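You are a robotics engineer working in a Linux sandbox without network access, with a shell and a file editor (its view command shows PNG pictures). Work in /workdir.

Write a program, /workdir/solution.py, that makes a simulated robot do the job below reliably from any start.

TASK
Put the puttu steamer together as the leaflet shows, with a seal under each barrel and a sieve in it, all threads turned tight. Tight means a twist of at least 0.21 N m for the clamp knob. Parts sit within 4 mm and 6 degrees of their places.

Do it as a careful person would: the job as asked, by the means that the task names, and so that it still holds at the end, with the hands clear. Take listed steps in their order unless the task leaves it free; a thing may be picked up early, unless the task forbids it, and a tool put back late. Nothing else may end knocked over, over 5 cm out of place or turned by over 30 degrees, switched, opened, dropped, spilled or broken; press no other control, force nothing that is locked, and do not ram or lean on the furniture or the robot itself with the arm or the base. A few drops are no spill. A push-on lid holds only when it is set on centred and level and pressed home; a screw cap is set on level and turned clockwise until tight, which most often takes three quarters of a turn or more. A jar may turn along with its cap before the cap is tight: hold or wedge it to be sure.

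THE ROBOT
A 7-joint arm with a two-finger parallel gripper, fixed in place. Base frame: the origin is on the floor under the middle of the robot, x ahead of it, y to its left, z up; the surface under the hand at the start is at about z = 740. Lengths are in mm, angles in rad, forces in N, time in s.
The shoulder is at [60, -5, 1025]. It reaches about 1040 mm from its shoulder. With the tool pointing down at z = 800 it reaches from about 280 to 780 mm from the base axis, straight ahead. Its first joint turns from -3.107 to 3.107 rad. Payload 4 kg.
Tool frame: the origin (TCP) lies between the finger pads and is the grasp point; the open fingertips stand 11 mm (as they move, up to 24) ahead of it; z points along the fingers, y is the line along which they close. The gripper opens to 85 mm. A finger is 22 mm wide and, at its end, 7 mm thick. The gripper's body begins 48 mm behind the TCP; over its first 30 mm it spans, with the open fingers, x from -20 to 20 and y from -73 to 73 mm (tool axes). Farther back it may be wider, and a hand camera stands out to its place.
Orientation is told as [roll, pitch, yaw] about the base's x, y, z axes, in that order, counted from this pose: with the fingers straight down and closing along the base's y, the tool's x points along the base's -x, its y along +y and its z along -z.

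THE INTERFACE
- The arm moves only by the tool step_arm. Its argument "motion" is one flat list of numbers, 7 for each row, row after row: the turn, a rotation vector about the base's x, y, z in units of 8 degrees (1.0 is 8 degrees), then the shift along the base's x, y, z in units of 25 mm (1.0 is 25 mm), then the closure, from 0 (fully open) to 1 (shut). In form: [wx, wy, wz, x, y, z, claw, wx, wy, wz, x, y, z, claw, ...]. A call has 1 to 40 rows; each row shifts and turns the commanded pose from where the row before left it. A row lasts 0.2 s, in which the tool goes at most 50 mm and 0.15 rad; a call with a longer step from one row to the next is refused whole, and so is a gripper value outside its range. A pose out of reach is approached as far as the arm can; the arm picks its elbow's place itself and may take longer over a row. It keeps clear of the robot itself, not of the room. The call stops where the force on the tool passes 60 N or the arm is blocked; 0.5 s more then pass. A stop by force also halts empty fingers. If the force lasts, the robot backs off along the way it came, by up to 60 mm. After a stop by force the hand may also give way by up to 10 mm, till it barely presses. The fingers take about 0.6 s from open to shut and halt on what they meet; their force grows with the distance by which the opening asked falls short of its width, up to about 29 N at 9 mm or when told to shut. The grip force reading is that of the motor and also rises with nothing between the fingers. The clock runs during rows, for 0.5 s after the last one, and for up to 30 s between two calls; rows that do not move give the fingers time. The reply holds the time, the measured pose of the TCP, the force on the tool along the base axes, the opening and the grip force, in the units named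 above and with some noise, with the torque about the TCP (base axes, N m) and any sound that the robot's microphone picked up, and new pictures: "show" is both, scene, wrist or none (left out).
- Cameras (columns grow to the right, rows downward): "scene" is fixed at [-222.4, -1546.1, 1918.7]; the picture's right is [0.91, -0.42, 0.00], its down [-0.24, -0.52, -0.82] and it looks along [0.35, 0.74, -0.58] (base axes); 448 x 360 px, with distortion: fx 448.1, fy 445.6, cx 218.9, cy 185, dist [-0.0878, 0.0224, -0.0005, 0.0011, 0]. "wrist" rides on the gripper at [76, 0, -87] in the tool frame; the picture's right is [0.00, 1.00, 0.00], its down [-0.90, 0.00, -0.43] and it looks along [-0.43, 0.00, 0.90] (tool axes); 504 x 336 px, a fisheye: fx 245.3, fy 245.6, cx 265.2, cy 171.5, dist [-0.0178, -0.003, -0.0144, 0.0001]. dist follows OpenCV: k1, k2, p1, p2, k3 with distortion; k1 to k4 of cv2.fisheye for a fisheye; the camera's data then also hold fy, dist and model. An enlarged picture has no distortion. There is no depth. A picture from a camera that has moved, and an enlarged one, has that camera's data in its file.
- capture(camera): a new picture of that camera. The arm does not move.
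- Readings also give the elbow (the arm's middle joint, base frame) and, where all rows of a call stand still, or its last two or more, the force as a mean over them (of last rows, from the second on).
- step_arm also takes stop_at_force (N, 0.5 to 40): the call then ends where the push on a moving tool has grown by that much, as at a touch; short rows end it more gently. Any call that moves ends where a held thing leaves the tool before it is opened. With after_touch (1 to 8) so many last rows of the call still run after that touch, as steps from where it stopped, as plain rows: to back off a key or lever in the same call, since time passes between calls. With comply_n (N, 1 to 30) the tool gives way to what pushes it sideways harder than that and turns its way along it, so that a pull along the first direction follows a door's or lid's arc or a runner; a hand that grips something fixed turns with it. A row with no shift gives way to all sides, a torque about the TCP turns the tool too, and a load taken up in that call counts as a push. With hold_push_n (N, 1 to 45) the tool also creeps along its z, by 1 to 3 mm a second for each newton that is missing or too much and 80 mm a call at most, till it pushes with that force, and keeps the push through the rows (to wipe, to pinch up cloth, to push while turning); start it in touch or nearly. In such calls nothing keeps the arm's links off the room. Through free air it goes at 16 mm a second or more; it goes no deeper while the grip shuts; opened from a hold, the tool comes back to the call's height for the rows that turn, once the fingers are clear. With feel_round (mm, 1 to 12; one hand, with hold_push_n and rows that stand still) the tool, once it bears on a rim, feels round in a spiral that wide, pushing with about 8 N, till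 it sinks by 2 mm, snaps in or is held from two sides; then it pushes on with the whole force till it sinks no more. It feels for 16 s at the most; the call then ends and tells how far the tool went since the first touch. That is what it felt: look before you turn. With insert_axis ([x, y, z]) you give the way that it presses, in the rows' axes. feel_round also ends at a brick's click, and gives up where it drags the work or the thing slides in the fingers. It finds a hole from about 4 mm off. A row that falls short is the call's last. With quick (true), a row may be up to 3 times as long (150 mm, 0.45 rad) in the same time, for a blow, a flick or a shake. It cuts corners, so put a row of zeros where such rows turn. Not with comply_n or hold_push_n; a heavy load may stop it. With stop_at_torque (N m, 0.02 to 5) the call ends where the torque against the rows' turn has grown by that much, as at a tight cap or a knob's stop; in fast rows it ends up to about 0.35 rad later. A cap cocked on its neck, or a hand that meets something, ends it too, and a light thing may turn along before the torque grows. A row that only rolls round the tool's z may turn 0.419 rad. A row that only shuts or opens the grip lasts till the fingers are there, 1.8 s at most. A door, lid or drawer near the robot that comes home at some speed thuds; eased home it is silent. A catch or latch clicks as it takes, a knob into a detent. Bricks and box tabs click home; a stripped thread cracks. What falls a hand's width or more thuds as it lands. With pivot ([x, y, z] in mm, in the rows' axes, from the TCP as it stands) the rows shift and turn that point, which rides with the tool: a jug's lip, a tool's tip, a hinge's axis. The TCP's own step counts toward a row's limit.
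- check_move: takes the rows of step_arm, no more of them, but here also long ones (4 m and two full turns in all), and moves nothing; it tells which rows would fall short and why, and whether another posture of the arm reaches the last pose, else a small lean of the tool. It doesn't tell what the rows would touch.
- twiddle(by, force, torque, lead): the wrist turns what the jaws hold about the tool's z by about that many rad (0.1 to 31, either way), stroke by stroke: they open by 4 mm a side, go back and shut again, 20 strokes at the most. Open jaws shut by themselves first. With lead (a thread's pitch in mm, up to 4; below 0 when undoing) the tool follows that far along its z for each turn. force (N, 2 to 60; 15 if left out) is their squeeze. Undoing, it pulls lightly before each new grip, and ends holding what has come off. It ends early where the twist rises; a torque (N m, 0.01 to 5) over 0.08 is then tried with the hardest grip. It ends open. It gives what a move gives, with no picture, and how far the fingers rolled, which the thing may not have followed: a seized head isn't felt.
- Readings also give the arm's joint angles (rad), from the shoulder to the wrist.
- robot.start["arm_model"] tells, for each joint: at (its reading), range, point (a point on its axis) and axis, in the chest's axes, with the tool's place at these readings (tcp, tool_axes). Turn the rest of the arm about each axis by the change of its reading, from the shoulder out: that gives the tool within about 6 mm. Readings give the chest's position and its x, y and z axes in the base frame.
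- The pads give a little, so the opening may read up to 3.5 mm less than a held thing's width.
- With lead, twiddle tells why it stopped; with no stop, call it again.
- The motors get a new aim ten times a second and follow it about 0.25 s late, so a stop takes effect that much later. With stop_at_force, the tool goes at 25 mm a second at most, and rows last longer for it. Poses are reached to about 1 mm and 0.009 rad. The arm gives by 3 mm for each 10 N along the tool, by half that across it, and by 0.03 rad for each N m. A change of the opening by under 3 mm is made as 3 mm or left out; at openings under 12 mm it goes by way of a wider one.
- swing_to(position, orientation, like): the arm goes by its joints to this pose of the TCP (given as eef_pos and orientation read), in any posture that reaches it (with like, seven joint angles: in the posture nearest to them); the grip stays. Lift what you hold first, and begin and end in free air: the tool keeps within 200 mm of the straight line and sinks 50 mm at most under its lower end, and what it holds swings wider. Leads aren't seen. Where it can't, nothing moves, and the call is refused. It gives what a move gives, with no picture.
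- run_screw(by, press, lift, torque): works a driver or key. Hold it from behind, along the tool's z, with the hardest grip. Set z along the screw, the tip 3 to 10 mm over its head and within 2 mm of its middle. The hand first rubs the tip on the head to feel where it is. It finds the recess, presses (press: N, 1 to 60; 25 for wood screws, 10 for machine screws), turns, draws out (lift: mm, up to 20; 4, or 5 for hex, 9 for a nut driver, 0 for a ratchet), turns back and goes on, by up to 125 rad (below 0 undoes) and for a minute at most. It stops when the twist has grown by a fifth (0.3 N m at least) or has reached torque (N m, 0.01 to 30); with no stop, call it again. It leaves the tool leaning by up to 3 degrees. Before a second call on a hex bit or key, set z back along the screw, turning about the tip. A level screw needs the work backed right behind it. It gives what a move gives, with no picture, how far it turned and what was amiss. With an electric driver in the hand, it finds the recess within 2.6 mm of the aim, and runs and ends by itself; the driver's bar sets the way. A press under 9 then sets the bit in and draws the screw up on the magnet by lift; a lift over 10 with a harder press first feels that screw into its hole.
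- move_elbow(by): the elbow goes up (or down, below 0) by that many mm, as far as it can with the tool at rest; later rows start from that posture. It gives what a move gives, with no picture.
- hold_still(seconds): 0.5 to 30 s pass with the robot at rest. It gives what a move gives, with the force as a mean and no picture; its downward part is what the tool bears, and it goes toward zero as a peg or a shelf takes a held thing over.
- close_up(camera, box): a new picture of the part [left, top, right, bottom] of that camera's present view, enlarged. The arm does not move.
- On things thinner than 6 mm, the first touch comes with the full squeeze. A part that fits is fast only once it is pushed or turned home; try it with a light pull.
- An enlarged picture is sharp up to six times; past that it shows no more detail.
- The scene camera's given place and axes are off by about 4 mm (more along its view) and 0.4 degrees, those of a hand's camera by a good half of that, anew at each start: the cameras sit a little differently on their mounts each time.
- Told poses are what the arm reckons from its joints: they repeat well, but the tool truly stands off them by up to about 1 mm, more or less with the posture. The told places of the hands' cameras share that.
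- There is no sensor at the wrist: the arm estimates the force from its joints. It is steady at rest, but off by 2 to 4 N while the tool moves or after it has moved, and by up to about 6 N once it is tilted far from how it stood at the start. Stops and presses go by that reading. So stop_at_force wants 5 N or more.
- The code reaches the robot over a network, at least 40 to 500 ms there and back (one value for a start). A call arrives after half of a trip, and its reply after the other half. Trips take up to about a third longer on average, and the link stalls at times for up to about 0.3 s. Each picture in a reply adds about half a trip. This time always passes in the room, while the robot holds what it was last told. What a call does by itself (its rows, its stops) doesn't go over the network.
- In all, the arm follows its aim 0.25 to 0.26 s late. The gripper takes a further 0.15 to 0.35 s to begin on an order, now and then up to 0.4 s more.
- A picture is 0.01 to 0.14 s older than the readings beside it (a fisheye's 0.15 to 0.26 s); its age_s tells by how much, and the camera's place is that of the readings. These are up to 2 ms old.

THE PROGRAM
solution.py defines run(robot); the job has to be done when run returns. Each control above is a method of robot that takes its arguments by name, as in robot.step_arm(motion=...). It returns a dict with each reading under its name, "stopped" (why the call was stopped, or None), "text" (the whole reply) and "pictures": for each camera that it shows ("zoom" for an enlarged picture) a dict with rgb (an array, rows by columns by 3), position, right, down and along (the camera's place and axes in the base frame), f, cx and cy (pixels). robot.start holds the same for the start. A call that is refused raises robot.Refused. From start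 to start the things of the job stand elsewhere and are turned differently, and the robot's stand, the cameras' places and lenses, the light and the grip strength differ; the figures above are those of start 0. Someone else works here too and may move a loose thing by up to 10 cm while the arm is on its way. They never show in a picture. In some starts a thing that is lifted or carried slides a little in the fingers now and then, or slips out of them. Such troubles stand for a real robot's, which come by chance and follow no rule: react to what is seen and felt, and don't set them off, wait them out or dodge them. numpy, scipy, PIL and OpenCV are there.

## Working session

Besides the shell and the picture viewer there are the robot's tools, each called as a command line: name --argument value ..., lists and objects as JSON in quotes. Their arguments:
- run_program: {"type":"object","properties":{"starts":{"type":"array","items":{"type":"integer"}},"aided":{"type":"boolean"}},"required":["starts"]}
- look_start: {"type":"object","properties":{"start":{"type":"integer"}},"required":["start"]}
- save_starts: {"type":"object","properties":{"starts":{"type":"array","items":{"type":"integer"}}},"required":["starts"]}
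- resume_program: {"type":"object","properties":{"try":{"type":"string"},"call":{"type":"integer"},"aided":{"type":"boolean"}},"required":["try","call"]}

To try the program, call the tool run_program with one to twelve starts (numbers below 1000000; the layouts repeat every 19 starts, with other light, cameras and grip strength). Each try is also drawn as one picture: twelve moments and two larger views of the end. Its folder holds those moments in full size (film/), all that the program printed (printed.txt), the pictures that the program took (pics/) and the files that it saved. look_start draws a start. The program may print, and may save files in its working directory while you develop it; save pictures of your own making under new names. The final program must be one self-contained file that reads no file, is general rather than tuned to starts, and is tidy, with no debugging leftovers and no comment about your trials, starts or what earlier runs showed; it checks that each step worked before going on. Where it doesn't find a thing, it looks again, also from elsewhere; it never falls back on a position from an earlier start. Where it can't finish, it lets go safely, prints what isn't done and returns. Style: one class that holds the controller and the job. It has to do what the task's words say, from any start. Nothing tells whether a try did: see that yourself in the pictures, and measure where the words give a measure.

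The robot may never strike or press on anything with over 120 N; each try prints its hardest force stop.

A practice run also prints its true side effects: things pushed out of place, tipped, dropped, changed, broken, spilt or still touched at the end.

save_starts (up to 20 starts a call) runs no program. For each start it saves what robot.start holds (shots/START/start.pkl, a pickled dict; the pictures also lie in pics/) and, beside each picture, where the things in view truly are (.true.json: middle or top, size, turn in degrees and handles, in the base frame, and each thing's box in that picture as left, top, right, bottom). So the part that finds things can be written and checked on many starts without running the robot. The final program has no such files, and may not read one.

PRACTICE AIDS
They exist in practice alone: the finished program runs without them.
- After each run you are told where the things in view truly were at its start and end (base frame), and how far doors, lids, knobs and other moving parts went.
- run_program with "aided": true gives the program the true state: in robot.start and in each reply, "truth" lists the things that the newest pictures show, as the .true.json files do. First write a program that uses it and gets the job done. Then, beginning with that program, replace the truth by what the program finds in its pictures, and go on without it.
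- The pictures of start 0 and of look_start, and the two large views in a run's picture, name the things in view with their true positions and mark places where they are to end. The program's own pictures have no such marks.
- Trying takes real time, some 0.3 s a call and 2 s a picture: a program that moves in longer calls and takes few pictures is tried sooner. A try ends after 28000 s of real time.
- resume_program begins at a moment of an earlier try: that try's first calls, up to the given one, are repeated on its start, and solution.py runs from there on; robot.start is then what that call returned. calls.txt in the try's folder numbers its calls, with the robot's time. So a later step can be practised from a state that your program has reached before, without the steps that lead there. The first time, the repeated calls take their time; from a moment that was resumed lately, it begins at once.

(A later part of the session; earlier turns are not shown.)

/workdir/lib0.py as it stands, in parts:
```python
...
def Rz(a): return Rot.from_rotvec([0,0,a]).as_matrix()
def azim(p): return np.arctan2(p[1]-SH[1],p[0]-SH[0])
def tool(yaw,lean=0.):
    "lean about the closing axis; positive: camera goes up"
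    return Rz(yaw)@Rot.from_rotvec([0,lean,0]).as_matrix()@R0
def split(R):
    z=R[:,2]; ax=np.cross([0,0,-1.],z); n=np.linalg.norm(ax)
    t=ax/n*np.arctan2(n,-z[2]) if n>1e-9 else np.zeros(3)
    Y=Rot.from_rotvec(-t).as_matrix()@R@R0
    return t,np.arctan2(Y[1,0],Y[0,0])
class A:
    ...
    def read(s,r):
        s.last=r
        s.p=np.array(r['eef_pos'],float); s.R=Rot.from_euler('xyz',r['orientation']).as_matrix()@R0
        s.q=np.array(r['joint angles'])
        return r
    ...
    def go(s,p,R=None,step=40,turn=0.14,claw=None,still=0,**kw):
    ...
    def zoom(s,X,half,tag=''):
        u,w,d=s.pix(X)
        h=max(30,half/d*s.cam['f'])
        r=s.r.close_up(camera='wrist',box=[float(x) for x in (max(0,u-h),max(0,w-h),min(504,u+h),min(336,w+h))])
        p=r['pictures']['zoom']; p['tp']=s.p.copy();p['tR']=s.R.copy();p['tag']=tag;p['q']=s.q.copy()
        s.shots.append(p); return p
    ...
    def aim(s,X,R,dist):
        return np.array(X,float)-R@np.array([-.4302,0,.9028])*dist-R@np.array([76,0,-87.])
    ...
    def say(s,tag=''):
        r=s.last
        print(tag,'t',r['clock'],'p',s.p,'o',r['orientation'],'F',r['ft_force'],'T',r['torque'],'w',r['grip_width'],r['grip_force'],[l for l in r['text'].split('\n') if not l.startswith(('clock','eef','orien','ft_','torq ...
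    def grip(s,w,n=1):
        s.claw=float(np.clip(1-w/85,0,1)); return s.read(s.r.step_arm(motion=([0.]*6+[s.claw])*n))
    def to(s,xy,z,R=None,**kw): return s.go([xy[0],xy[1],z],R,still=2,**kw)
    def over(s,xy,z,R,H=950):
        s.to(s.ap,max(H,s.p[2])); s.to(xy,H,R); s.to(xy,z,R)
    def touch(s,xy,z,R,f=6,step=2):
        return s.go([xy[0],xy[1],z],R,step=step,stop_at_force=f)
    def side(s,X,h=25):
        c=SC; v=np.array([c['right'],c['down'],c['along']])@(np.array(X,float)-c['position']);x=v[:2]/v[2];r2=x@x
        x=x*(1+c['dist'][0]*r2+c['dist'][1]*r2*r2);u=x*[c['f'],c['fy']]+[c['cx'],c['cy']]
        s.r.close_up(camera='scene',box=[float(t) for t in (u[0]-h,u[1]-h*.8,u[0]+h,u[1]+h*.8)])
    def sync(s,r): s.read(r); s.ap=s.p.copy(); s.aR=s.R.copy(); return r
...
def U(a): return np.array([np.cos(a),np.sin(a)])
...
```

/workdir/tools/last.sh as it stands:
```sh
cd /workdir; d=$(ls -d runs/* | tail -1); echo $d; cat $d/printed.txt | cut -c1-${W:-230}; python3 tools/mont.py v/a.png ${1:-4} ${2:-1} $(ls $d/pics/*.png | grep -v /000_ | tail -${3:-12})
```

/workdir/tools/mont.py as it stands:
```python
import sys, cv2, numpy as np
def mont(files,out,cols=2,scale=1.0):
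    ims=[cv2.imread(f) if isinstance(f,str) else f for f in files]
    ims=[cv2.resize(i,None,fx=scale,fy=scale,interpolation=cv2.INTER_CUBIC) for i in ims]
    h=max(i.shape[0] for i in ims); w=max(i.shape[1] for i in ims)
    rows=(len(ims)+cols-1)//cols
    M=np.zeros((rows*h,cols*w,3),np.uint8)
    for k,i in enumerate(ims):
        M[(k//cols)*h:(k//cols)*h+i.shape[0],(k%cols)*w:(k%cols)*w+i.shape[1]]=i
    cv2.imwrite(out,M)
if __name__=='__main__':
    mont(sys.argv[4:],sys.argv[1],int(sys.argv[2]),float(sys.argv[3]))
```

resume_program --try "runs/009_start4" --call 50

```text
start 4: the program ran to its end; ended at 201 s after 10 calls; force stops 0; side effects: none; picture: runs/010_start4/film.png
truly, at the start (base frame, mm): boiler gasket middle [577.0, -329.0, 744.0], turned 172.0 degrees; nozzle deck middle [560.0, 191.0, 755.0], turned -91.0 degrees; vent weight middle [371.0, 212.0, 756.0], turned 160.0 degrees; nozzle seal middle [369.0, 137.0, 744.0], turned 163.0 degrees; puttu barrel middle [479.0, 375.0, 808.0], turned -70.0 degrees; barrel sieve middle [537.0, -533.0, 792.0], turned -80.0 degrees; barrel lid middle [381.0, -296.0, 756.0], turned 68.0 degrees; nozzle seal middle [388.0, 290.0, 744.0], turned 167.0 degrees; puttu barrel middle [593.0, 441.0, 808.0], turned 10.0 degrees; barrel sieve middle [452.0, -609.0, 792.0], turned -9.0 degrees; barrel lid middle [602.0, -628.0, 756.0], turned 87.0 degrees; nozzle seal middle [373.0, 449.0, 744.0], turned -66.0 degrees; puttu barrel middle [763.0, 327.0, 808.0], turned 39.0 degrees; barrel sieve middle [672.0, -494.0, 792.0], turned 45.0 degrees; barrel lid middle [371.0, -626.0, 756.0], turned 82.0 degrees; clamp knob middle [345.0, -464.0, 751.0], turned -9.0 degrees
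truly, at the end (base frame, mm): boiler gasket middle [550.0, -71.0, 819.0], turned 177.0 degrees; nozzle deck middle [537.0, -71.0, 839.0], turned -90.0 degrees; vent weight middle [371.0, 212.0, 756.0], turned 160.0 degrees; nozzle seal middle [369.0, 137.0, 744.0], turned 163.0 degrees; puttu barrel middle [479.0, 375.0, 808.0], turned -70.0 degrees; barrel lid middle [381.0, -296.0, 756.0], turned 68.0 degrees; nozzle seal middle [388.0, 290.0, 744.0], turned 167.0 degrees; puttu barrel middle [593.0, 441.0, 808.0], turned 10.0 degrees; nozzle seal middle [373.0, 449.0, 744.0], turned -66.0 degrees; puttu barrel middle [763.0, 327.0, 808.0], turned 39.0 degrees; barrel sieve middle [672.0, -494.0, 792.0], turned 45.0 degrees; clamp knob middle [436.0, -70.0, 843.0], turned -100.0 degrees; clamp knob middle [363.0, -407.0, 751.0], turned 34.0 degrees; clamp knob middle [589.0, -476.0, 751.0], turned 92.0 degrees; puttu boiler middle [538.0, -70.0, 792.0], turned -90.0 degrees
dict_keys(['stopped', 'text', 'clock', 'eef_pos', 'orientation', 'ft_force', 'torque', 'grip_width', 'grip_force', 'joint angles', 'elbow', "joints allow a turn about the tool's z of", 'chest position', 'chest axes', 'stopped in row 7', 'pictures', 'arm_model'])
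turn t 95.7 p [436.6 -69.6 869.5] o [0.007, -0.002, 2.156] F [-3.0, 1.3, 3.6] T [-0.04, 0.1, 0.12] w 30.0 41.8 []
-0.668 chest axes: [[1.0, 0.0, 0.0002], [0.0, 1.0, 0.0], [-0.0002, 0.0, 1.0]]
turn t 97.6 p [436.9 -69.4 866. ] o [0.002, -0.005, 1.363] F [-0.1, 1.0, 0.1] T [-0.01, 0.17, 0.01] w 30.0 42.0 []
-1.314 chest axes: [[1.0, 0.0, 0.0001], [0.0, 1.0, 0.0], [-0.0001, 0.0, 1.0]]
turn t 100.1 p [436.9 -69.9 863.1] o [-0.002, -0.002, 0.553] F [-3.1, -0.4, 6.4] T [0.06, 0.08, 0.1] w 30.0 42.3 []
-1.979 chest axes: [[1.0, 0.0, 0.0002], [0.0, 1.0, 0.0], [-0.0002, 0.0, 1.0]]
tw t 133.2 p [436.3 -70.2 862.2] o [-0.005, 0.002, 0.569] F [1.4, 0.3, 0.9] T [-0.04, 0.16, 0.09] w 44.9 0.1 ['mean force: [1.36, 0.27, 0.86]', 'fingers rolled: 6.283', 'strokes: 3']
-1.943
tw t 167.1 p [436.6 -70.  861.3] o [-0.014, 0.002, 0.558] F [0.7, 0.8, 1.0] T [0.01, 0.05, 0.12] w 44.9 0.1 ['mean force: [0.63, 0.58, 1.04]', 'fingers rolled: 6.283', 'strokes: 4']
-1.85
tw t 200.3 p [436.5 -69.4 860.3] o [-0.016, 0.007, 0.56] F [1.3, 0.9, 1.3] T [-0.05, 0.0, 0.12] w 44.9 0.0 ['mean force: [1.26, 0.76, 1.42]', 'fingers rolled: 6.283', 'strokes: 3']
-1.878
```

```bash
cd /workdir; tail -12 runs/010*/calls.txt; cat > exp.py <<'E'
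def run(robot):
    a=A(robot); t0=time.time()
    for i in range(8):
        a.sync(robot.twiddle(by=6.28,force=30,torque=0.3,lead=1.25)); a.say('tw');print(time.time()-t0)
        if a.last['stopped'] or 'rolled: 6.2' not in a.last['text']: break
    print(a.last['text'])
    a.side(a.p+[0,0,-20],20)
    a.grip(0);a.read(robot.hold_still(seconds=.5));a.say('grip')
    for i in range(8):
        a.sync(robot.step_arm(motion=[0,0,-.03/np.radians(8),0,0,0,1]+[0,0,0,0,0,0,1]*3)); a.say('turn')
    a.grip(50);a.to(a.p,950)
    R=tool(np.pi,0.3);a.to(a.p,950,R);a.go(a.aim([550,-70,820],R,280),R,still=2);p=a.zoom([550,-70,820],130,'g')
E
cat lib0.py exp.py > solution.py
```

```text
49 91.6 s step_arm
50 93.8 s step_arm
51 95.7 s step_arm
52 97.6 s step_arm
53 100.1 s step_arm
54 100.3 s close_up
55 133.2 s twiddle
56 133.4 s close_up
57 167.1 s twiddle
58 167.3 s close_up
59 200.3 s twiddle
60 200.6 s close_up
```

resume_program --try "runs/010_start4" --call 59

```text
start 4: the program ran to its end; ended at 350 s after 20 calls; force stops 0; side effects: none; picture: runs/011_start4/film.png
truly, at the start (base frame, mm): boiler gasket middle [577.0, -329.0, 744.0], turned 172.0 degrees; nozzle deck middle [560.0, 191.0, 755.0], turned -91.0 degrees; vent weight middle [371.0, 212.0, 756.0], turned 160.0 degrees; nozzle seal middle [369.0, 137.0, 744.0], turned 163.0 degrees; puttu barrel middle [479.0, 375.0, 808.0], turned -70.0 degrees; barrel sieve middle [537.0, -533.0, 792.0], turned -80.0 degrees; barrel lid middle [381.0, -296.0, 756.0], turned 68.0 degrees; nozzle seal middle [388.0, 290.0, 744.0], turned 167.0 degrees; puttu barrel middle [593.0, 441.0, 808.0], turned 10.0 degrees; barrel sieve middle [452.0, -609.0, 792.0], turned -9.0 degrees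; barrel lid middle [602.0, -628.0, 756.0], turned 87.0 degrees; nozzle seal middle [373.0, 449.0, 744.0], turned -66.0 degrees; puttu barrel middle [763.0, 327.0, 808.0], turned 39.0 degrees; barrel sieve middle [672.0, -494.0, 792.0], turned 45.0 degrees; barrel lid middle [371.0, -626.0, 756.0], turned 82.0 degrees; clamp knob middle [345.0, -464.0, 751.0], turned -9.0 degrees
truly, at the end (base frame, mm): boiler gasket middle [550.0, -71.0, 820.0], turned 177.0 degrees; nozzle deck middle [535.0, -71.0, 845.0], turned -90.0 degrees; vent weight middle [371.0, 212.0, 756.0], turned 160.0 degrees; nozzle seal middle [369.0, 137.0, 744.0], turned 163.0 degrees; puttu barrel middle [479.0, 375.0, 808.0], turned -70.0 degrees; barrel sieve middle [537.0, -533.0, 792.0], turned -80.0 degrees; barrel lid middle [381.0, -296.0, 756.0], turned 68.0 degrees; nozzle seal middle [388.0, 290.0, 744.0], turned 167.0 degrees; puttu barrel middle [593.0, 441.0, 808.0], turned 10.0 degrees; barrel sieve middle [452.0, -609.0, 792.0], turned -9.0 degrees; barrel lid middle [602.0, -628.0, 756.0], turned 87.0 degrees; nozzle seal middle [373.0, 449.0, 744.0], turned -66.0 degrees; puttu barrel middle [763.0, 327.0, 808.0], turned 39.0 degrees; barrel sieve middle [672.0, -494.0, 792.0], turned 45.0 degrees; barrel lid middle [371.0, -626.0, 756.0], turned 82.0 degrees; clamp knob middle [436.0, -70.0, 839.0], turned 129.0 degrees
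', 'strokes: 3']
29.626893043518066
tw t 265.8 p [436.5 -69.9 858.4] o [-0.009, 0.018, 0.576] F [0.0, -0.2, 0.6] T [0.18, -0.06, 0.07] w 44.6 0.0 ['mean force: [0.58, -0.46, 0.85]', 'fingers rolled: 6.283', 'strokes: 3']
63.46061706542969
tw t 298.2 p [436.2 -70.4 857.3] o [-0.001, 0.019, 0.573] F [0.1, 0.6, 1.5] T [-0.19, -0.15, 0.01] w 44.6 0.1 ['mean force: [0.41, 0.33, 1.56]', 'fingers rolled: 6.283', 'strokes: 3']
95.74173641204834
tw t 325.9 p [436.  -70.5 857.2] o [0.016, 0.003, 1.824] F [0.2, 0.4, 0.8] T [0.14, -0.14, 0.01] w 43.9 0.2 ['mean force: [0.14, 0.31, 0.78]', 'fingers rolled: 1.257', 'strokes: 3', 'stopped: the twist at the wrist rose to the torque asked for']
119.8377537727356
clock: 325.9
eef_pos: [436.0, -70.5, 857.2]
orientation: [0.016, 0.003, 1.824]
ft_force: [0.2, 0.4, 0.8]
mean force: [0.14, 0.31, 0.78]
torque: [0.14, -0.14, 0.01]
grip_width: 43.9
grip_force: 0.2
joint angles: [0.133, 0.463, 0.426, 1.997, -0.258, 0.747, -0.871]
elbow: [248.9, 19.1, 1400.0]
chest position: [-0.1, 0.1, 1024.8]
chest axes: [[1.0, 0.0, 0.0], [0.0, 1.0, 0.0], [0.0, 0.0, 1.0]]
fingers rolled: 1.257
strokes: 3
stopped: the twist at the wrist rose to the torque asked for
grip t 329.1 p [436.1 -70.5 857.4] o [0.014, 0.003, 1.826] F [0.2, 0.0, 0.8] T [0.17, -0.23, 0.02] w 29.7 41.7 ['mean force: [0.02, 0.15, 1.23]']
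turn t 330.6 p [436.  -70.5 857.4] o [0.012, 0.002, 1.798] F [0.8, 0.3, 1.8] T [0.16, 0.02, 0.11] w 29.7 42.2 ['mean force: [0.6, 0.4, 2.17]']
turn t 332.1 p [436.  -70.5 857.4] o [0.013, 0.002, 1.763] F [0.6, -0.1, 3.7] T [0.22, 0.07, 0.18] w 29.7 42.2 ['mean force: [1.31, -0.6, 2.61]']
turn t 333.6 p [436.  -70.5 857.4] o [0.013, 0.0, 1.738] F [2.4, -0.8, 1.5] T [0.21, 0.16, 0.23] w 29.7 41.9 ['mean force: [1.58, -0.92, 1.99]']
turn t 335.3 p [436.  -70.4 857.4] o [0.012, 0.002, 1.707] F [1.7, -1.0, 0.8] T [0.21, -0.17, 0.22] w 29.7 42.0 ['mean force: [0.81, -0.7, 1.16]']
turn t 336.9 p [436.  -70.3 857.4] o [0.011, 0.002, 1.674] F [2.6, 0.1, 1.7] T [0.01, 0.2, 0.14] w 29.7 41.8 ['mean force: [1.77, 0.32, 2.24]']
turn t 338.4 p [436.  -70.2 857.4] o [0.012, 0.003, 1.649] F [0.7, -0.3, 0.7] T [0.17, 0.02, 0.15] w 29.7 41.4 ['mean force: [0.11, -0.1, 1.41]']
turn t 339.9 p [435.9 -70.2 857.4] o [0.012, 0.004, 1.616] F [-0.9, 2.0, 2.3] T [-0.11, 0.0, 0.22] w 29.7 41.6 ['mean force: [-0.41, 1.24, 1.3]']
turn t 341.4 p [435.9 -70.2 857.4] o [0.01, 0.003, 1.587] F [0.0, 2.0, 1.2] T [-0.23, -0.19, 0.25] w 29.7 41.9 ['mean force: [0.02, 2.02, 1.87]']
```

```bash
bash /workdir/tools/last.sh 2 1.2 2 >/dev/null; tail -22 /workdir/runs/011*/calls.txt | tr '\n' ';'
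```

```text
58 167.3 s close_up;59 200.3 s twiddle;60 233.1 s twiddle;61 265.8 s twiddle;62 298.2 s twiddle;63 325.9 s twiddle;64 326.1 s close_up;65 328.0 s step_arm;66 329.1 s hold_still;67 330.6 s step_arm;68 332.1 s step_arm;69 333.6 s step_arm;70 335.3 s step_arm;71 336.9 s step_arm;72 338.4 s step_arm;73 339.9 s step_arm;74 341.4 s step_arm;75 342.7 s step_arm;76 344.4 s step_arm;77 347.9 s step_arm;78 349.6 s step_arm;79 349.8 s close_up;
```

View /workdir/v/a.png

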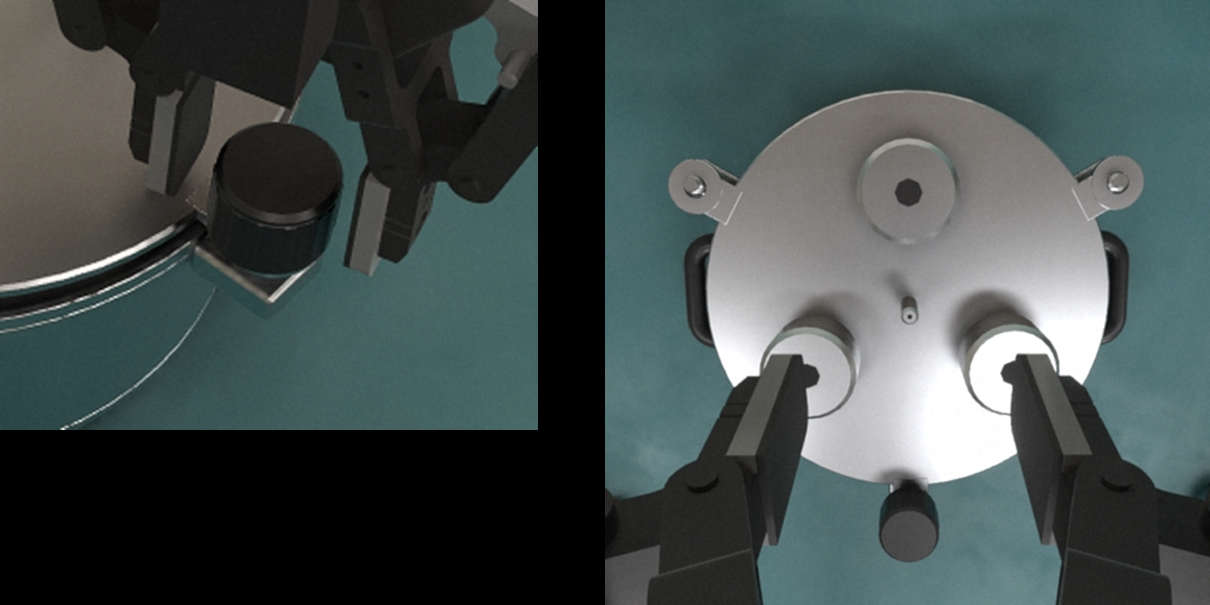

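```bash
cd /workdir; cat > exp.py <<'E'
def run(robot):
    a=A(robot); t0=time.time(); a.claw=1.
    B=np.array([549.74,-69.89])
    def roll(ang,dz=0,per=0.4,**kw):
        n=int(np.ceil(abs(ang)/per))
        r=a.read(robot.step_arm(motion=[0,0,ang/n/np.radians(8),0,0,dz/n/25,a.claw]*n,**kw))
        a.aR=Rz(ang)@a.aR; a.ap[2]+=dz
        if r['stopped']: a.aR=a.R.copy()
        if 'hold_push_n' in kw or r['stopped']: a.ap[2]=a.p[2]
        return r
    def psi(): return (split(a.aR)[1]-azim(a.ap))%(2*np.pi)
    def rundown(S,dz):
        a.sync(robot.step_arm(motion=[0,0,0,0,0,0,1]*8,hold_push_n=5)); a.say('push'); print('bottom',a.p[2]-dz)
        a.ap[:2]=S;a.aR=tool(split(a.R)[1])
        for i in range(3):
            roll(-.6,per=.15,hold_push_n=5); a.say('engage'); print('bottom',a.p[2]-dz)
        while a.p[2]-dz>829.2:
            a.grip(42); roll(5.6-psi()); a.to(S,a.ap[2],tool(split(a.aR)[1])); a.grip(0)
            ang=min(4.9,max(1,(a.p[2]-dz-829)/1.25*2*np.pi))
            roll(-ang,-ang/2/np.pi*1.25,stop_at_torque=.25); a.say('stroke'); print('bottom',a.p[2]-dz,a.q[6])
        a.grip(45); a.to(S,930)
    rundown(B+112.7*U(np.pi),27.2)
    for K,ang,py in (((362.5,-406.6),np.pi/3,np.pi),((588.5,-475.6),-np.pi/3,np.pi)):
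        a.grip(50); R=tool(azim([*K,0])+py)
        a.over(K,800,R); a.to(K,740+23.5+4,R,step=10); a.grip(0); dz=a.p[2]-740
        S=B+112.7*U(ang); R=tool(azim([*S,0])+4.5)
        a.over(S,843+dz+15,R); a.to(S,843+dz+4)
        a.touch(S,827+dz,R,f=6,step=1); a.say('knob down'); print('bottom',a.p[2]-dz)
        rundown(S,dz)
    print(time.time()-t0)
    for ang in (-np.pi/3,np.pi,np.pi/3):
        S=B+112.7*U(ang); R=tool(azim([*S,0])+5.6); a.over(S,856.5,R,H=900)
        for k in range(3):
            a.grip(0); r=roll(-4.9,-.6,per=.12,stop_at_torque=.2); a.say('seat'); print(r['stopped'],psi())
            if r['stopped']: break
            a.grip(42); roll(5.6-psi())
        a.grip(42); roll(4-psi()); a.grip(0)
        for k in range(10):
            roll(-.08); t=robot.capture(camera='wrist')['truth']
            print(round(a.last['orientation'][2],2),a.last['torque'][2],[(x['centre'],x['yaw']) for x in t if ('knob' in x['name'] and np.hypot(*(x['centre'][:2]-S))<9) or 'deck' in x['name']])
            if a.last['torque'][2]>.6: break
        a.grip(45); a.to(S,900)
E
cat lib0.py exp.py > solution.py
```

```text
(no output)
```

resume_program --try "runs/009_start4" --call 50 --aided true

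```text
start 4: the program crashed; ended at 373 s after 110 calls; force stops 0; side effects: pt knob2 is still touched; picture: runs/012_start4/film.png
truly, at the start (base frame, mm): boiler gasket middle [577.0, -329.0, 744.0], turned 172.0 degrees; nozzle deck middle [560.0, 191.0, 755.0], turned -91.0 degrees; vent weight middle [371.0, 212.0, 756.0], turned 160.0 degrees; nozzle seal middle [369.0, 137.0, 744.0], turned 163.0 degrees; puttu barrel middle [479.0, 375.0, 808.0], turned -70.0 degrees; barrel sieve middle [537.0, -533.0, 792.0], turned -80.0 degrees; barrel lid middle [381.0, -296.0, 756.0], turned 68.0 degrees; nozzle seal middle [388.0, 290.0, 744.0], turned 167.0 degrees; puttu barrel middle [593.0, 441.0, 808.0], turned 10.0 degrees; barrel sieve middle [452.0, -609.0, 792.0], turned -9.0 degrees; barrel lid middle [602.0, -628.0, 756.0], turned 87.0 degrees; nozzle seal middle [373.0, 449.0, 744.0], turned -66.0 degrees; puttu barrel middle [763.0, 327.0, 808.0], turned 39.0 degrees; barrel sieve middle [672.0, -494.0, 792.0], turned 45.0 degrees; barrel lid middle [371.0, -626.0, 756.0], turned 82.0 degrees; clamp knob middle [345.0, -464.0, 751.0], turned -9.0 degrees
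truly, at the end (base frame, mm): boiler gasket middle [549.0, -71.0, 819.0], turned 178.0 degrees; nozzle deck middle [535.0, -71.0, 839.0], turned -89.0 degrees; vent weight middle [371.0, 212.0, 756.0], turned 160.0 degrees; nozzle seal middle [369.0, 137.0, 744.0], turned 163.0 degrees; puttu barrel middle [479.0, 375.0, 808.0], turned -70.0 degrees; barrel sieve middle [537.0, -533.0, 792.0], turned -80.0 degrees; barrel lid middle [381.0, -296.0, 756.0], turned 68.0 degrees; nozzle seal middle [388.0, 290.0, 744.0], turned 167.0 degrees; puttu barrel middle [593.0, 441.0, 808.0], turned 10.0 degrees; barrel sieve middle [452.0, -609.0, 792.0], turned -9.0 degrees; barrel lid middle [602.0, -628.0, 756.0], turned 87.0 degrees; nozzle seal middle [373.0, 449.0, 744.0], turned -66.0 degrees; puttu barrel middle [763.0, 327.0, 808.0], turned 39.0 degrees; barrel sieve middle [672.0, -494.0, 792.0], turned 45.0 degrees; barrel lid middle [371.0, -626.0, 756.0], turned 82.0 degrees; clamp knob middle [435.0, -71.0, 842.0], turned -26.0 degrees
proached as far as the arm can: row 15 (row 15: joint 4 at its end (1 is at the shoulder); short by 39.0 mm and 0.105 rad)']
['out of reach, approached as far as the arm can: row 5 (row 5: joint 4 at its end (1 is at the shoulder); short by 35.0 mm and 0.0 rad)']
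STOP stopped in row 13: the force on the tool changed b
knob down t 291.9 p [ 606.  -168.9  863.4] o [0.0, 0.003, -2.082] F [3.5, -0.3, 1.4] T [-0.11, 0.14, 0.1] w 29.7 41.9 []
bottom 835.9
push t 294.2 p [ 606.  -168.9  863.4] o [0.002, 0.004, -2.082] F [1.9, -2.0, 5.8] T [-0.09, 0.21, 0.13] w 29.7 41.7 ['mean force: [2.38, -1.91, 4.39]']
bottom 835.9
engage t 295.8 p [ 606.2 -169.   863.2] o [0.002, 0.003, -2.679] F [0.4, -0.8, 4.7] T [-0.07, 0.02, 0.12] w 29.7 41.6 []
bottom 835.7
engage t 297.4 p [ 606.3 -169.2  863.1] o [0.002, 0.004, 3.002] F [-1.1, -1.7, 5.0] T [-0.1, -0.19, 0.18] w 29.7 41.4 []
bottom 835.6
engage t 298.9 p [ 606.2 -169.4  863. ] o [0.0, 0.003, 2.404] F [0.6, -3.6, 3.8] T [0.2, -0.1, 0.11] w 29.7 41.8 []
bottom 835.5
stroke t 310.9 p [ 605.1 -169.1  860.6] o [0.002, 0.005, 0.398] F [0.8, -3.5, 0.0] T [0.14, 0.18, 0.13] w 29.0 42.1 []
bottom 833.1 -1.915
stroke t 325.4 p [ 606.5 -168.4  859.2] o [0.004, 0.004, 0.393] F [0.3, -1.9, 0.8] T [0.06, 0.19, 0.13] w 29.7 41.9 []
bottom 831.7 -1.892
stroke t 339.6 p [ 605.7 -168.5  858.2] o [-0.002, 0.0, 0.401] F [0.8, -2.4, 1.6] T [0.02, 0.19, 0.18] w 30.0 41.6 []
bottom 830.7 -1.815
stroke t 357.0 p [ 605.5 -168.5  856.7] o [0.004, 0.005, 0.4] F [-0.6, -0.8, 1.1] T [-0.16, 0.12, 0.04] w 29.7 41.8 []
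bottom 829.2 -1.883
241.92888736724854
Traceback (most recent call last):
  File "solution.py", line 136, in run
    a.grip(0); r=roll(-4.9,-.6,per=.12,stop_at_torque=.2); a.say('seat'); print(r['stopped'],psi())
                 ~~~~^^^^^^^^^^^^^^^^^^^^^^^^^^^^^^^^^^^^
  File "solution.py", line 108, in roll
    r=a.read(robot.step_arm(motion=[0,0,ang/n/np.radians(8),0,0,dz/n/25,a.claw]*n,**kw))
             ~~~~~~~~~~~~~~^^^^^^^^^^^^^^^^^^^^^^^^^^^^^^^^^^^^^^^^^^^^^^^^^^^^^^^^^^^^
Refused: motion must be a list of 7 to 280 entries
```

```bash
cd /workdir; sed -e 's/ o \[.*\] F/ F/' -e 's/ w .*\[\]//' runs/012*/printed.txt | tr '\n' '|' | sed 's/|bottom/ b/g' | tr '|' '\n' | cut -c1-170 | head -60; tail -1 runs/012*/calls.txt
```

```text
push t 96.1 p [437.1 -69.9 870.4] F [-0.1, 1.3, 4.0] T [-0.07, 0.2, 0.11] w 30.0 42.0 ['mean force: [-0.03, 1.26, 4.62]'] b 843.1999999999999
engage t 97.7 p [436.4 -69.7 869.5] F [-0.7, -0.7, 2.1] T [0.0, 0.25, 0.02] b 842.3
engage t 99.3 p [436.8 -69.8 866.6] F [-3.4, 0.7, 2.2] T [0.09, 0.12, 0.11] b 839.4
engage t 100.8 p [436.5 -70.  863.4] F [-1.3, -0.4, 2.6] T [0.0, 0.12, 0.12] b 836.1999999999999
stroke t 115.0 p [437.2 -70.1 861.4] F [-2.4, -0.4, 0.1] T [0.19, 0.01, -0.02] b 834.1999999999999 -1.419
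stroke t 129.9 p [437.  -69.4 860.5] F [-1.8, 0.5, 3.1] T [0.08, -0.05, 0.1] b 833.3 -1.424
stroke t 142.9 p [437.  -68.8 858.6] F [-2.7, 2.0, 1.5] T [-0.13, -0.04, 0.12] b 831.4 -1.459
stroke t 156.1 p [438.  -69.3 857.2] F [2.2, 2.1, 1.3] T [0.23, -0.24, 0.2] b 830.0 -1.41
stroke t 171.5 p [437.  -69.2 856.2] F [-0.7, -0.4, 0.8] T [0.05, -0.21, 0.06] b 829.0 -1.41
STOP stopped in row 9: the force on the tool changed by
knob down t 198.3 p [607.2  28.2 868.9] F [1.5, 0.3, 1.4] T [0.08, -0.02, 0.06] b 842.0
push t 200.6 p [607.1  28.1 865.6] F [3.8, 0.3, 3.6] T [0.11, -0.03, 0.07] w 30.0 41.4 ['mean force: [3.95, 0.56, 3.09]'] b 838.7
engage t 202.2 p [606.2  28.7 862.9] F [0.6, 4.2, 4.1] T [-0.28, -0.08, 0.22] b 836.0
engage t 203.8 p [606.   29.1 862.8] F [0.8, 4.2, 5.0] T [-0.26, -0.12, 0.15] b 835.9
engage t 205.3 p [605.8  29.5 862.8] F [0.7, 2.6, 5.4] T [0.08, -0.12, -0.01] b 835.9
stroke t 218.2 p [606.7  28.9 859.9] F [1.0, 3.2, 0.6] T [0.09, -0.12, 0.09] b 833.0 -1.731
stroke t 231.9 p [606.5  28.6 858.5] F [3.3, 2.7, 1.6] T [0.11, 0.12, 0.12] b 831.6 -1.728
stroke t 248.1 p [606.5  28.6 857. ] F [2.6, 1.5, 1.6] T [0.13, 0.03, 0.04] b 830.1 -1.73
stroke t 263.4 p [606.1  28.4 855.8] F [3.0, 2.1, 2.1] T [-0.07, 0.01, 0.04] b 828.9 -1.791
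['out of reach, approached as far as the arm can: row 15 (row 15: joint 4 at its end (1 is at the shoulder); short by 39.0 mm and 0.105 rad)']
['out of reach, approached as far as the arm can: row 5 (row 5: joint 4 at its end (1 is at the shoulder); short by 35.0 mm and 0.0 rad)']
STOP stopped in row 13: the force on the tool changed b
knob down t 291.9 p [ 606.  -168.9  863.4] F [3.5, -0.3, 1.4] T [-0.11, 0.14, 0.1] b 835.9
push t 294.2 p [ 606.  -168.9  863.4] F [1.9, -2.0, 5.8] T [-0.09, 0.21, 0.13] w 29.7 41.7 ['mean force: [2.38, -1.91, 4.39]'] b 835.9
engage t 295.8 p [ 606.2 -169.   863.2] F [0.4, -0.8, 4.7] T [-0.07, 0.02, 0.12] b 835.7
engage t 297.4 p [ 606.3 -169.2  863.1] F [-1.1, -1.7, 5.0] T [-0.1, -0.19, 0.18] b 835.6
engage t 298.9 p [ 606.2 -169.4  863. ] F [0.6, -3.6, 3.8] T [0.2, -0.1, 0.11] b 835.5
stroke t 310.9 p [ 605.1 -169.1  860.6] F [0.8, -3.5, 0.0] T [0.14, 0.18, 0.13] b 833.1 -1.915
stroke t 325.4 p [ 606.5 -168.4  859.2] F [0.3, -1.9, 0.8] T [0.06, 0.19, 0.13] b 831.7 -1.892
stroke t 339.6 p [ 605.7 -168.5  858.2] F [0.8, -2.4, 1.6] T [0.02, 0.19, 0.18] b 830.7 -1.815
stroke t 357.0 p [ 605.5 -168.5  856.7] F [-0.6, -0.8, 1.1] T [-0.16, 0.12, 0.04] b 829.2 -1.883
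241.92888736724854
Traceback (most recent call last):
  File "solution.py", line 136, in run
    a.grip(0); r=roll(-4.9,-.6,per=.12,stop_at_torque=.2); a.say('seat'); print(r['stopped'],psi())
                 ~~~~^^^^^^^^^^^^^^^^^^^^^^^^^^^^^^^^^^^^
  File "solution.py", line 108, in roll
    r=a.read(robot.step_arm(motion=[0,0,ang/n/np.radians(8),0,0,dz/n/25,a.claw]*n,**kw))
             ~~~~~~~~~~~~~~^^^^^^^^^^^^^^^^^^^^^^^^^^^^^^^^^^^^^^^^^^^^^^^^^^^^^^^^^^^^
Refused: motion must be a list of 7 to 280 entries
159 373.0 s step_arm
```

```bash
cd /workdir; cat > exp.py <<'E'
def run(robot):
    a=A(robot); t0=time.time(); a.claw=.5
    B=np.array([549.2,-70.3])
    def roll(ang,dz=0,per=0.4,**kw):
        n=int(np.ceil(abs(ang)/per))
        r=a.read(robot.step_arm(motion=[0,0,ang/n/np.radians(8),0,0,dz/n/25,a.claw]*n,**kw))
        a.aR=Rz(ang)@a.aR; a.ap[2]+=dz
        if r['stopped']: a.aR=tool(split(a.R)[1]); a.ap[2]=a.p[2]
        return r
    def psi(): return (split(a.aR)[1]-azim(a.ap))%(2*np.pi)
    def tr(S):
        t=robot.capture(camera='wrist')['truth']
        return [(x['centre'],x['yaw']) for x in t if ('knob' in x['name'] and np.hypot(*(x['centre'][:2]-S))<9) or 'deck' in x['name']]
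    a.grip(45)
    for ang,n in ((-np.pi/3,2),(np.pi/3,2),(np.pi,9),(-np.pi/3,9),(np.pi/3,9)):
        S=B+112.7*U(ang+.004); R=tool(azim([*S,0])+5.6); a.over(S,856.5,R,H=900)
        for k in range(n):
            a.grip(0); r=roll(-4.9,-.6,per=.2,stop_at_torque=.2); print(r['clock'],(r['stopped'] or '')[:70],round(psi(),2),r['torque'],tr(S))
            if r['stopped']: break
            a.grip(42); roll(5.6-psi())
        if n>2:
          a.grip(42); roll(4-psi()); a.grip(0)
          for k in range(9):
            roll(-.1)
            print(round(a.last['orientation'][2],2),a.last['torque'][2],a.last.get('sound',''),tr(S))
            if a.last['torque'][2]>.5: break
        a.grip(45); a.to(S,900)
E
cat lib0.py exp.py > solution.py
```

```text
(no output)
```

resume_program --try "runs/012_start4" --call 158 --aided true

```text
start 4: the program ran to its end; ended at 600 s after 134 calls; force stops 0; side effects: none; picture: runs/013_start4/film.png
truly, at the start (base frame, mm): boiler gasket middle [577.0, -329.0, 744.0], turned 172.0 degrees; nozzle deck middle [560.0, 191.0, 755.0], turned -91.0 degrees; vent weight middle [371.0, 212.0, 756.0], turned 160.0 degrees; nozzle seal middle [369.0, 137.0, 744.0], turned 163.0 degrees; puttu barrel middle [479.0, 375.0, 808.0], turned -70.0 degrees; barrel sieve middle [537.0, -533.0, 792.0], turned -80.0 degrees; barrel lid middle [381.0, -296.0, 756.0], turned 68.0 degrees; nozzle seal middle [388.0, 290.0, 744.0], turned 167.0 degrees; puttu barrel middle [593.0, 441.0, 808.0], turned 10.0 degrees; barrel sieve middle [452.0, -609.0, 792.0], turned -9.0 degrees; barrel lid middle [602.0, -628.0, 756.0], turned 87.0 degrees; nozzle seal middle [373.0, 449.0, 744.0], turned -66.0 degrees; puttu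 barrel middle [763.0, 327.0, 808.0], turned 39.0 degrees; barrel sieve middle [672.0, -494.0, 792.0], turned 45.0 degrees; barrel lid middle [371.0, -626.0, 756.0], turned 82.0 degrees; clamp knob middle [345.0, -464.0, 751.0], turned -9.0 degrees
truly, at the end (base frame, mm): boiler gasket middle [549.0, -71.0, 819.0], turned 177.0 degrees; nozzle deck middle [535.0, -71.0, 839.0], turned -90.0 degrees; vent weight middle [371.0, 212.0, 756.0], turned 160.0 degrees; nozzle seal middle [369.0, 137.0, 744.0], turned 163.0 degrees; puttu barrel middle [479.0, 375.0, 808.0], turned -70.0 degrees; barrel sieve middle [537.0, -533.0, 792.0], turned -80.0 degrees; barrel lid middle [381.0, -296.0, 756.0], turned 68.0 degrees; nozzle seal middle [388.0, 290.0, 744.0], turned 167.0 degrees; puttu barrel middle [593.0, 441.0, 808.0], turned 10.0 degrees; barrel sieve middle [452.0, -609.0, 792.0], turned -9.0 degrees; barrel lid middle [602.0, -628.0, 756.0], turned 87.0 degrees; nozzle seal middle [373.0, 449.0, 744.0], turned -66.0 degrees; puttu barrel middle [763.0, 327.0, 808.0], turned 39.0 degrees; barrel sieve middle [672.0, -494.0, 792.0], turned 45.0 degrees; barrel lid middle [371.0, -626.0, 756.0], turned 82.0 degrees; clamp knob middle [435.0, -70.0, 839.0], turned -107.0 degrees
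839.0], -90.0)]
399.4  0.7 [0.03, 0.04, -0.04] [([535.0, -71.0, 839.0], -89.0)]
422.1  0.7 [-0.13, 0.0, 0.03] [([535.0, -71.0, 839.0], -90.0), ([606.0, 28.0, 842.0], 101.0)]
436.9  0.7 [-0.01, -0.03, 0.2] [([535.0, -71.0, 839.0], -90.0), ([606.0, 28.0, 841.0], -180.0)]
462.2  0.7 [0.02, -0.03, 0.09] [([536.0, -72.0, 839.0], -90.0), ([436.0, -71.0, 841.0], 53.0)]
477.4  0.7 [-0.06, 0.06, -0.01] [([536.0, -71.0, 839.0], -90.0), ([436.0, -71.0, 840.0], 133.0)]
491.1 stopped in row 22: the torque grew by the amount asked; the commanded  1.69 [0.05, 0.1, -0.12] [([536.0, -71.0, 840.0], -90.0), ([436.0, -71.0, 839.0], -92.0)]
-2.55 0.33  [([536.0, -71.0, 840.0], -90.0), ([436.0, -70.0, 839.0], -97.0)]
-2.65 0.5  [([536.0, -71.0, 840.0], -90.0), ([436.0, -70.0, 839.0], -102.0)]
-2.75 0.42  [([536.0, -71.0, 840.0], -90.0), ([436.0, -70.0, 839.0], -103.0)]
-2.85 0.36  [([536.0, -71.0, 840.0], -90.0), ([436.0, -70.0, 839.0], -104.0)]
-2.96 0.37  [([536.0, -71.0, 840.0], -90.0), ([436.0, -70.0, 839.0], -104.0)]
-3.05 0.35  [([536.0, -71.0, 840.0], -90.0), ([436.0, -70.0, 839.0], -105.0)]
3.14 0.51  [([536.0, -71.0, 840.0], -90.0), ([436.0, -70.0, 839.0], -107.0)]
524.1  0.7 [0.07, -0.12, 0.25] [([536.0, -70.0, 839.0], -90.0)]
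534.2 stopped in row 2: the torque grew by the amount asked; the commanded p 5.44 [0.04, 0.04, 0.11] [([536.0, -70.0, 839.0], -90.0)]
-2.67 0.32  [([536.0, -70.0, 839.0], -90.0)]
-2.77 0.19  [([536.0, -70.0, 839.0], -90.0)]
-2.87 0.38  [([536.0, -70.0, 839.0], -90.0)]
-2.97 0.27  [([536.0, -70.0, 839.0], -90.0)]
-3.07 0.15  [([536.0, -70.0, 839.0], -90.0)]
3.11 0.27  [([536.0, -70.0, 839.0], -90.0)]
3.01 0.23  [([536.0, -70.0, 839.0], -90.0)]
2.91 0.26  [([536.0, -70.0, 839.0], -90.0)]
2.81 0.18  [([536.0, -70.0, 839.0], -90.0)]
570.7  0.7 [-0.17, -0.26, 0.1] [([535.0, -70.0, 839.0], -90.0), ([606.0, 29.0, 840.0], -101.0)]
581.8 stopped in row 6: the torque grew by the amount asked; the commanded p 4.64 [-0.31, 0.06, 0.12] [([535.0, -71.0, 839.0], -90.0), ([605.0, 29.0, 840.0], -156.0)]
-2.33 0.12  [([535.0, -71.0, 839.0], -90.0)]
-2.43 0.12  [([535.0, -71.0, 839.0], -90.0)]
-2.52 0.11  [([535.0, -71.0, 839.0], -90.0)]
-2.62 0.27  [([535.0, -71.0, 839.0], -90.0)]
-2.73 0.12  [([535.0, -71.0, 839.0], -90.0)]
-2.82 0.08  [([535.0, -71.0, 839.0], -90.0)]
-2.92 0.34  [([535.0, -71.0, 839.0], -90.0)]
-3.02 0.25  [([535.0, -71.0, 839.0], -90.0), ([606.0, 28.0, 840.0], 158.0)]
-3.12 0.36  [([535.0, -71.0, 839.0], -90.0), ([606.0, 28.0, 840.0], 153.0)]
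```

```bash
cd /workdir; head -c 2200 runs/013*/printed.txt; tail -1 runs/013*/calls.txt
```

```text
384.0  0.7 [-0.1, -0.06, 0.01] [([535.0, -71.0, 839.0], -90.0)]
399.4  0.7 [0.03, 0.04, -0.04] [([535.0, -71.0, 839.0], -89.0)]
422.1  0.7 [-0.13, 0.0, 0.03] [([535.0, -71.0, 839.0], -90.0), ([606.0, 28.0, 842.0], 101.0)]
436.9  0.7 [-0.01, -0.03, 0.2] [([535.0, -71.0, 839.0], -90.0), ([606.0, 28.0, 841.0], -180.0)]
462.2  0.7 [0.02, -0.03, 0.09] [([536.0, -72.0, 839.0], -90.0), ([436.0, -71.0, 841.0], 53.0)]
477.4  0.7 [-0.06, 0.06, -0.01] [([536.0, -71.0, 839.0], -90.0), ([436.0, -71.0, 840.0], 133.0)]
491.1 stopped in row 22: the torque grew by the amount asked; the commanded  1.69 [0.05, 0.1, -0.12] [([536.0, -71.0, 840.0], -90.0), ([436.0, -71.0, 839.0], -92.0)]
-2.55 0.33  [([536.0, -71.0, 840.0], -90.0), ([436.0, -70.0, 839.0], -97.0)]
-2.65 0.5  [([536.0, -71.0, 840.0], -90.0), ([436.0, -70.0, 839.0], -102.0)]
-2.75 0.42  [([536.0, -71.0, 840.0], -90.0), ([436.0, -70.0, 839.0], -103.0)]
-2.85 0.36  [([536.0, -71.0, 840.0], -90.0), ([436.0, -70.0, 839.0], -104.0)]
-2.96 0.37  [([536.0, -71.0, 840.0], -90.0), ([436.0, -70.0, 839.0], -104.0)]
-3.05 0.35  [([536.0, -71.0, 840.0], -90.0), ([436.0, -70.0, 839.0], -105.0)]
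3.14 0.51  [([536.0, -71.0, 840.0], -90.0), ([436.0, -70.0, 839.0], -107.0)]
524.1  0.7 [0.07, -0.12, 0.25] [([536.0, -70.0, 839.0], -90.0)]
534.2 stopped in row 2: the torque grew by the amount asked; the commanded p 5.44 [0.04, 0.04, 0.11] [([536.0, -70.0, 839.0], -90.0)]
-2.67 0.32  [([536.0, -70.0, 839.0], -90.0)]
-2.77 0.19  [([536.0, -70.0, 839.0], -90.0)]
-2.87 0.38  [([536.0, -70.0, 839.0], -90.0)]
-2.97 0.27  [([536.0, -70.0, 839.0], -90.0)]
-3.07 0.15  [([536.0, -70.0, 839.0], -90.0)]
3.11 0.27  [([536.0, -70.0, 839.0], -90.0)]
3.01 0.23  [([536.0, -70.0, 839.0], -90.0)]
2.91 0.26  [([536.0, -70.0, 839.0], -90.0)]
2.81 0.18  [([536.0, -70.0, 839.0], -90.0)]
570.7  0.7 [-0.17, -0.26, 0.1] [([535.0, -70.0, 839.0], -90.0), ([606.0, 29.0, 840.0], -101.0)]
581.8 stopped in row 6: the torque grew by the amount asked; the commanded p 4.64 [-0.31, 0.06, 0.12] [([535.0, -71.0, 839.0], -90.0), ([605.0, 29.0, 840.0], -156.0)]
-2.33 0.12  [([535.0, -71.0, 839.0], -90.0)]
-2.43 0.12  [([535.0, -71.0, 839.0], -90.0)]
-2.52 0.11  [([535.0, -71.0, 292 600.0 s step_arm
```

```bash
cd /workdir; python3 - <<'E'
s=open('exp.py').read()
s=s[:s.index('    def tr(S)')]+'''
    def tr(S):
        t=robot.capture(camera='scene')['truth']+robot.capture(camera='wrist')['truth']
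        return [x['yaw'] for x in t if ('knob' in x['name'] and np.hypot(*(x['centre'][:2]-S))<9)][:1]
    a.grip(45)
    for ang in (np.pi/3,np.pi):
        S=B+112.7*U(ang+.004); R=tool(azim([*S,0])+5.6); a.over(S,855,R,H=900)
        for w in (42,0):
          a.grip(42); roll(5.6-psi()); a.grip(w); T=[];Y=[]
          for k in range(24):
            roll(-.2); T.append(a.last['torque'][2])
            if w==0 and k%3==2: Y+=tr(S) or [None]
          print(w,a.last['grip_width'],np.array(T),np.mean(np.reshape(T,(-1,6)),1),Y)
        a.grip(45); a.to(S,900)
'''
open('exp.py','w').write(s)
E
cat lib0.py exp.py > solution.py
```

```text
(no output)
```

resume_program --try "runs/013_start4" --call 292 --aided true

```text
start 4: the program ran to its end; ended at 754 s after 151 calls; force stops 0; side effects: none; picture: runs/014_start4/film.png
truly, at the start (base frame, mm): boiler gasket middle [577.0, -329.0, 744.0], turned 172.0 degrees; nozzle deck middle [560.0, 191.0, 755.0], turned -91.0 degrees; vent weight middle [371.0, 212.0, 756.0], turned 160.0 degrees; nozzle seal middle [369.0, 137.0, 744.0], turned 163.0 degrees; puttu barrel middle [479.0, 375.0, 808.0], turned -70.0 degrees; barrel sieve middle [537.0, -533.0, 792.0], turned -80.0 degrees; barrel lid middle [381.0, -296.0, 756.0], turned 68.0 degrees; nozzle seal middle [388.0, 290.0, 744.0], turned 167.0 degrees; puttu barrel middle [593.0, 441.0, 808.0], turned 10.0 degrees; barrel sieve middle [452.0, -609.0, 792.0], turned -9.0 degrees; barrel lid middle [602.0, -628.0, 756.0], turned 87.0 degrees; nozzle seal middle [373.0, 449.0, 744.0], turned -66.0 degrees; puttu barrel middle [763.0, 327.0, 808.0], turned 39.0 degrees; barrel sieve middle [672.0, -494.0, 792.0], turned 45.0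 degrees; barrel lid middle [371.0, -626.0, 756.0], turned 82.0 degrees; clamp knob middle [345.0, -464.0, 751.0], turned -9.0 degrees
truly, at the end (base frame, mm): boiler gasket middle [495.0, -97.0, 819.0], turned 151.0 degrees; nozzle deck middle [483.0, -90.0, 839.0], turned -117.0 degrees; vent weight middle [371.0, 212.0, 756.0], turned 160.0 degrees; nozzle seal middle [369.0, 137.0, 744.0], turned 163.0 degrees; puttu barrel middle [479.0, 375.0, 808.0], turned -70.0 degrees; barrel sieve middle [537.0, -533.0, 792.0], turned -80.0 degrees; barrel lid middle [381.0, -296.0, 756.0], turned 68.0 degrees; nozzle seal middle [388.0, 290.0, 744.0], turned 167.0 degrees; puttu barrel middle [593.0, 441.0, 808.0], turned 10.0 degrees; barrel sieve middle [452.0, -609.0, 792.0], turned -9.0 degrees; barrel lid middle [602.0, -628.0, 756.0], turned 87.0 degrees; nozzle seal middle [373.0, 449.0, 744.0], turned -66.0 degrees; puttu barrel middle [763.0, 327.0, 808.0], turned 39.0 degrees; barrel sieve middle [672.0, -494.0, 792.0], turned 45.0 degrees; barrel lid middle [371.0, -626.0, 756.0], turned 82.0 degrees; clamp knob middle [393.0, -45.0, 839.0], turned -133.0 degrees
42 42.2 [ 0.13  0.17  0.17 -0.01  0.1   0.08  0.13  0.08  0.16  0.09  0.19  0.18  0.12  0.12  0.09  0.07  0.04  0.06  0.15  0.05 -0.09 -0.02  0.06  0.09] [0.11 0.14 0.08 0.04] []
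0 30.0 [0.65 0.37 0.32 0.78 0.77 0.48 0.27 0.68 0.44 0.32 0.59 0.66 0.4  0.8  0.47 0.36 0.39 0.36 0.33 0.51 0.46 0.37 0.45 0.56] [0.56 0.49 0.46 0.45] [142.0, 129.0, 129.0, 129.0, 121.0, 115.0, 110.0, 102.0]
42 41.2 [ 0.2   0.03  0.01  0.05  0.14  0.07 -0.04  0.13  0.14  0.14  0.17  0.18  0.13  0.08  0.07  0.15  0.03 -0.04  0.29 -0.09  0.14  0.24  0.38  0.33] [0.08 0.12 0.07 0.21] []
0 0.0 [ 0.03  0.13  0.12  0.1   0.11  0.    0.    0.05  0.17  0.08  0.17 -0.09  0.07 -0.03 -0.08  0.12  0.04 -0.11 -0.01  0.24  0.23  0.21  0.08  0.06] [0.08 0.06 0.   0.13] [None, None, None, None, None, None, None, None]
```

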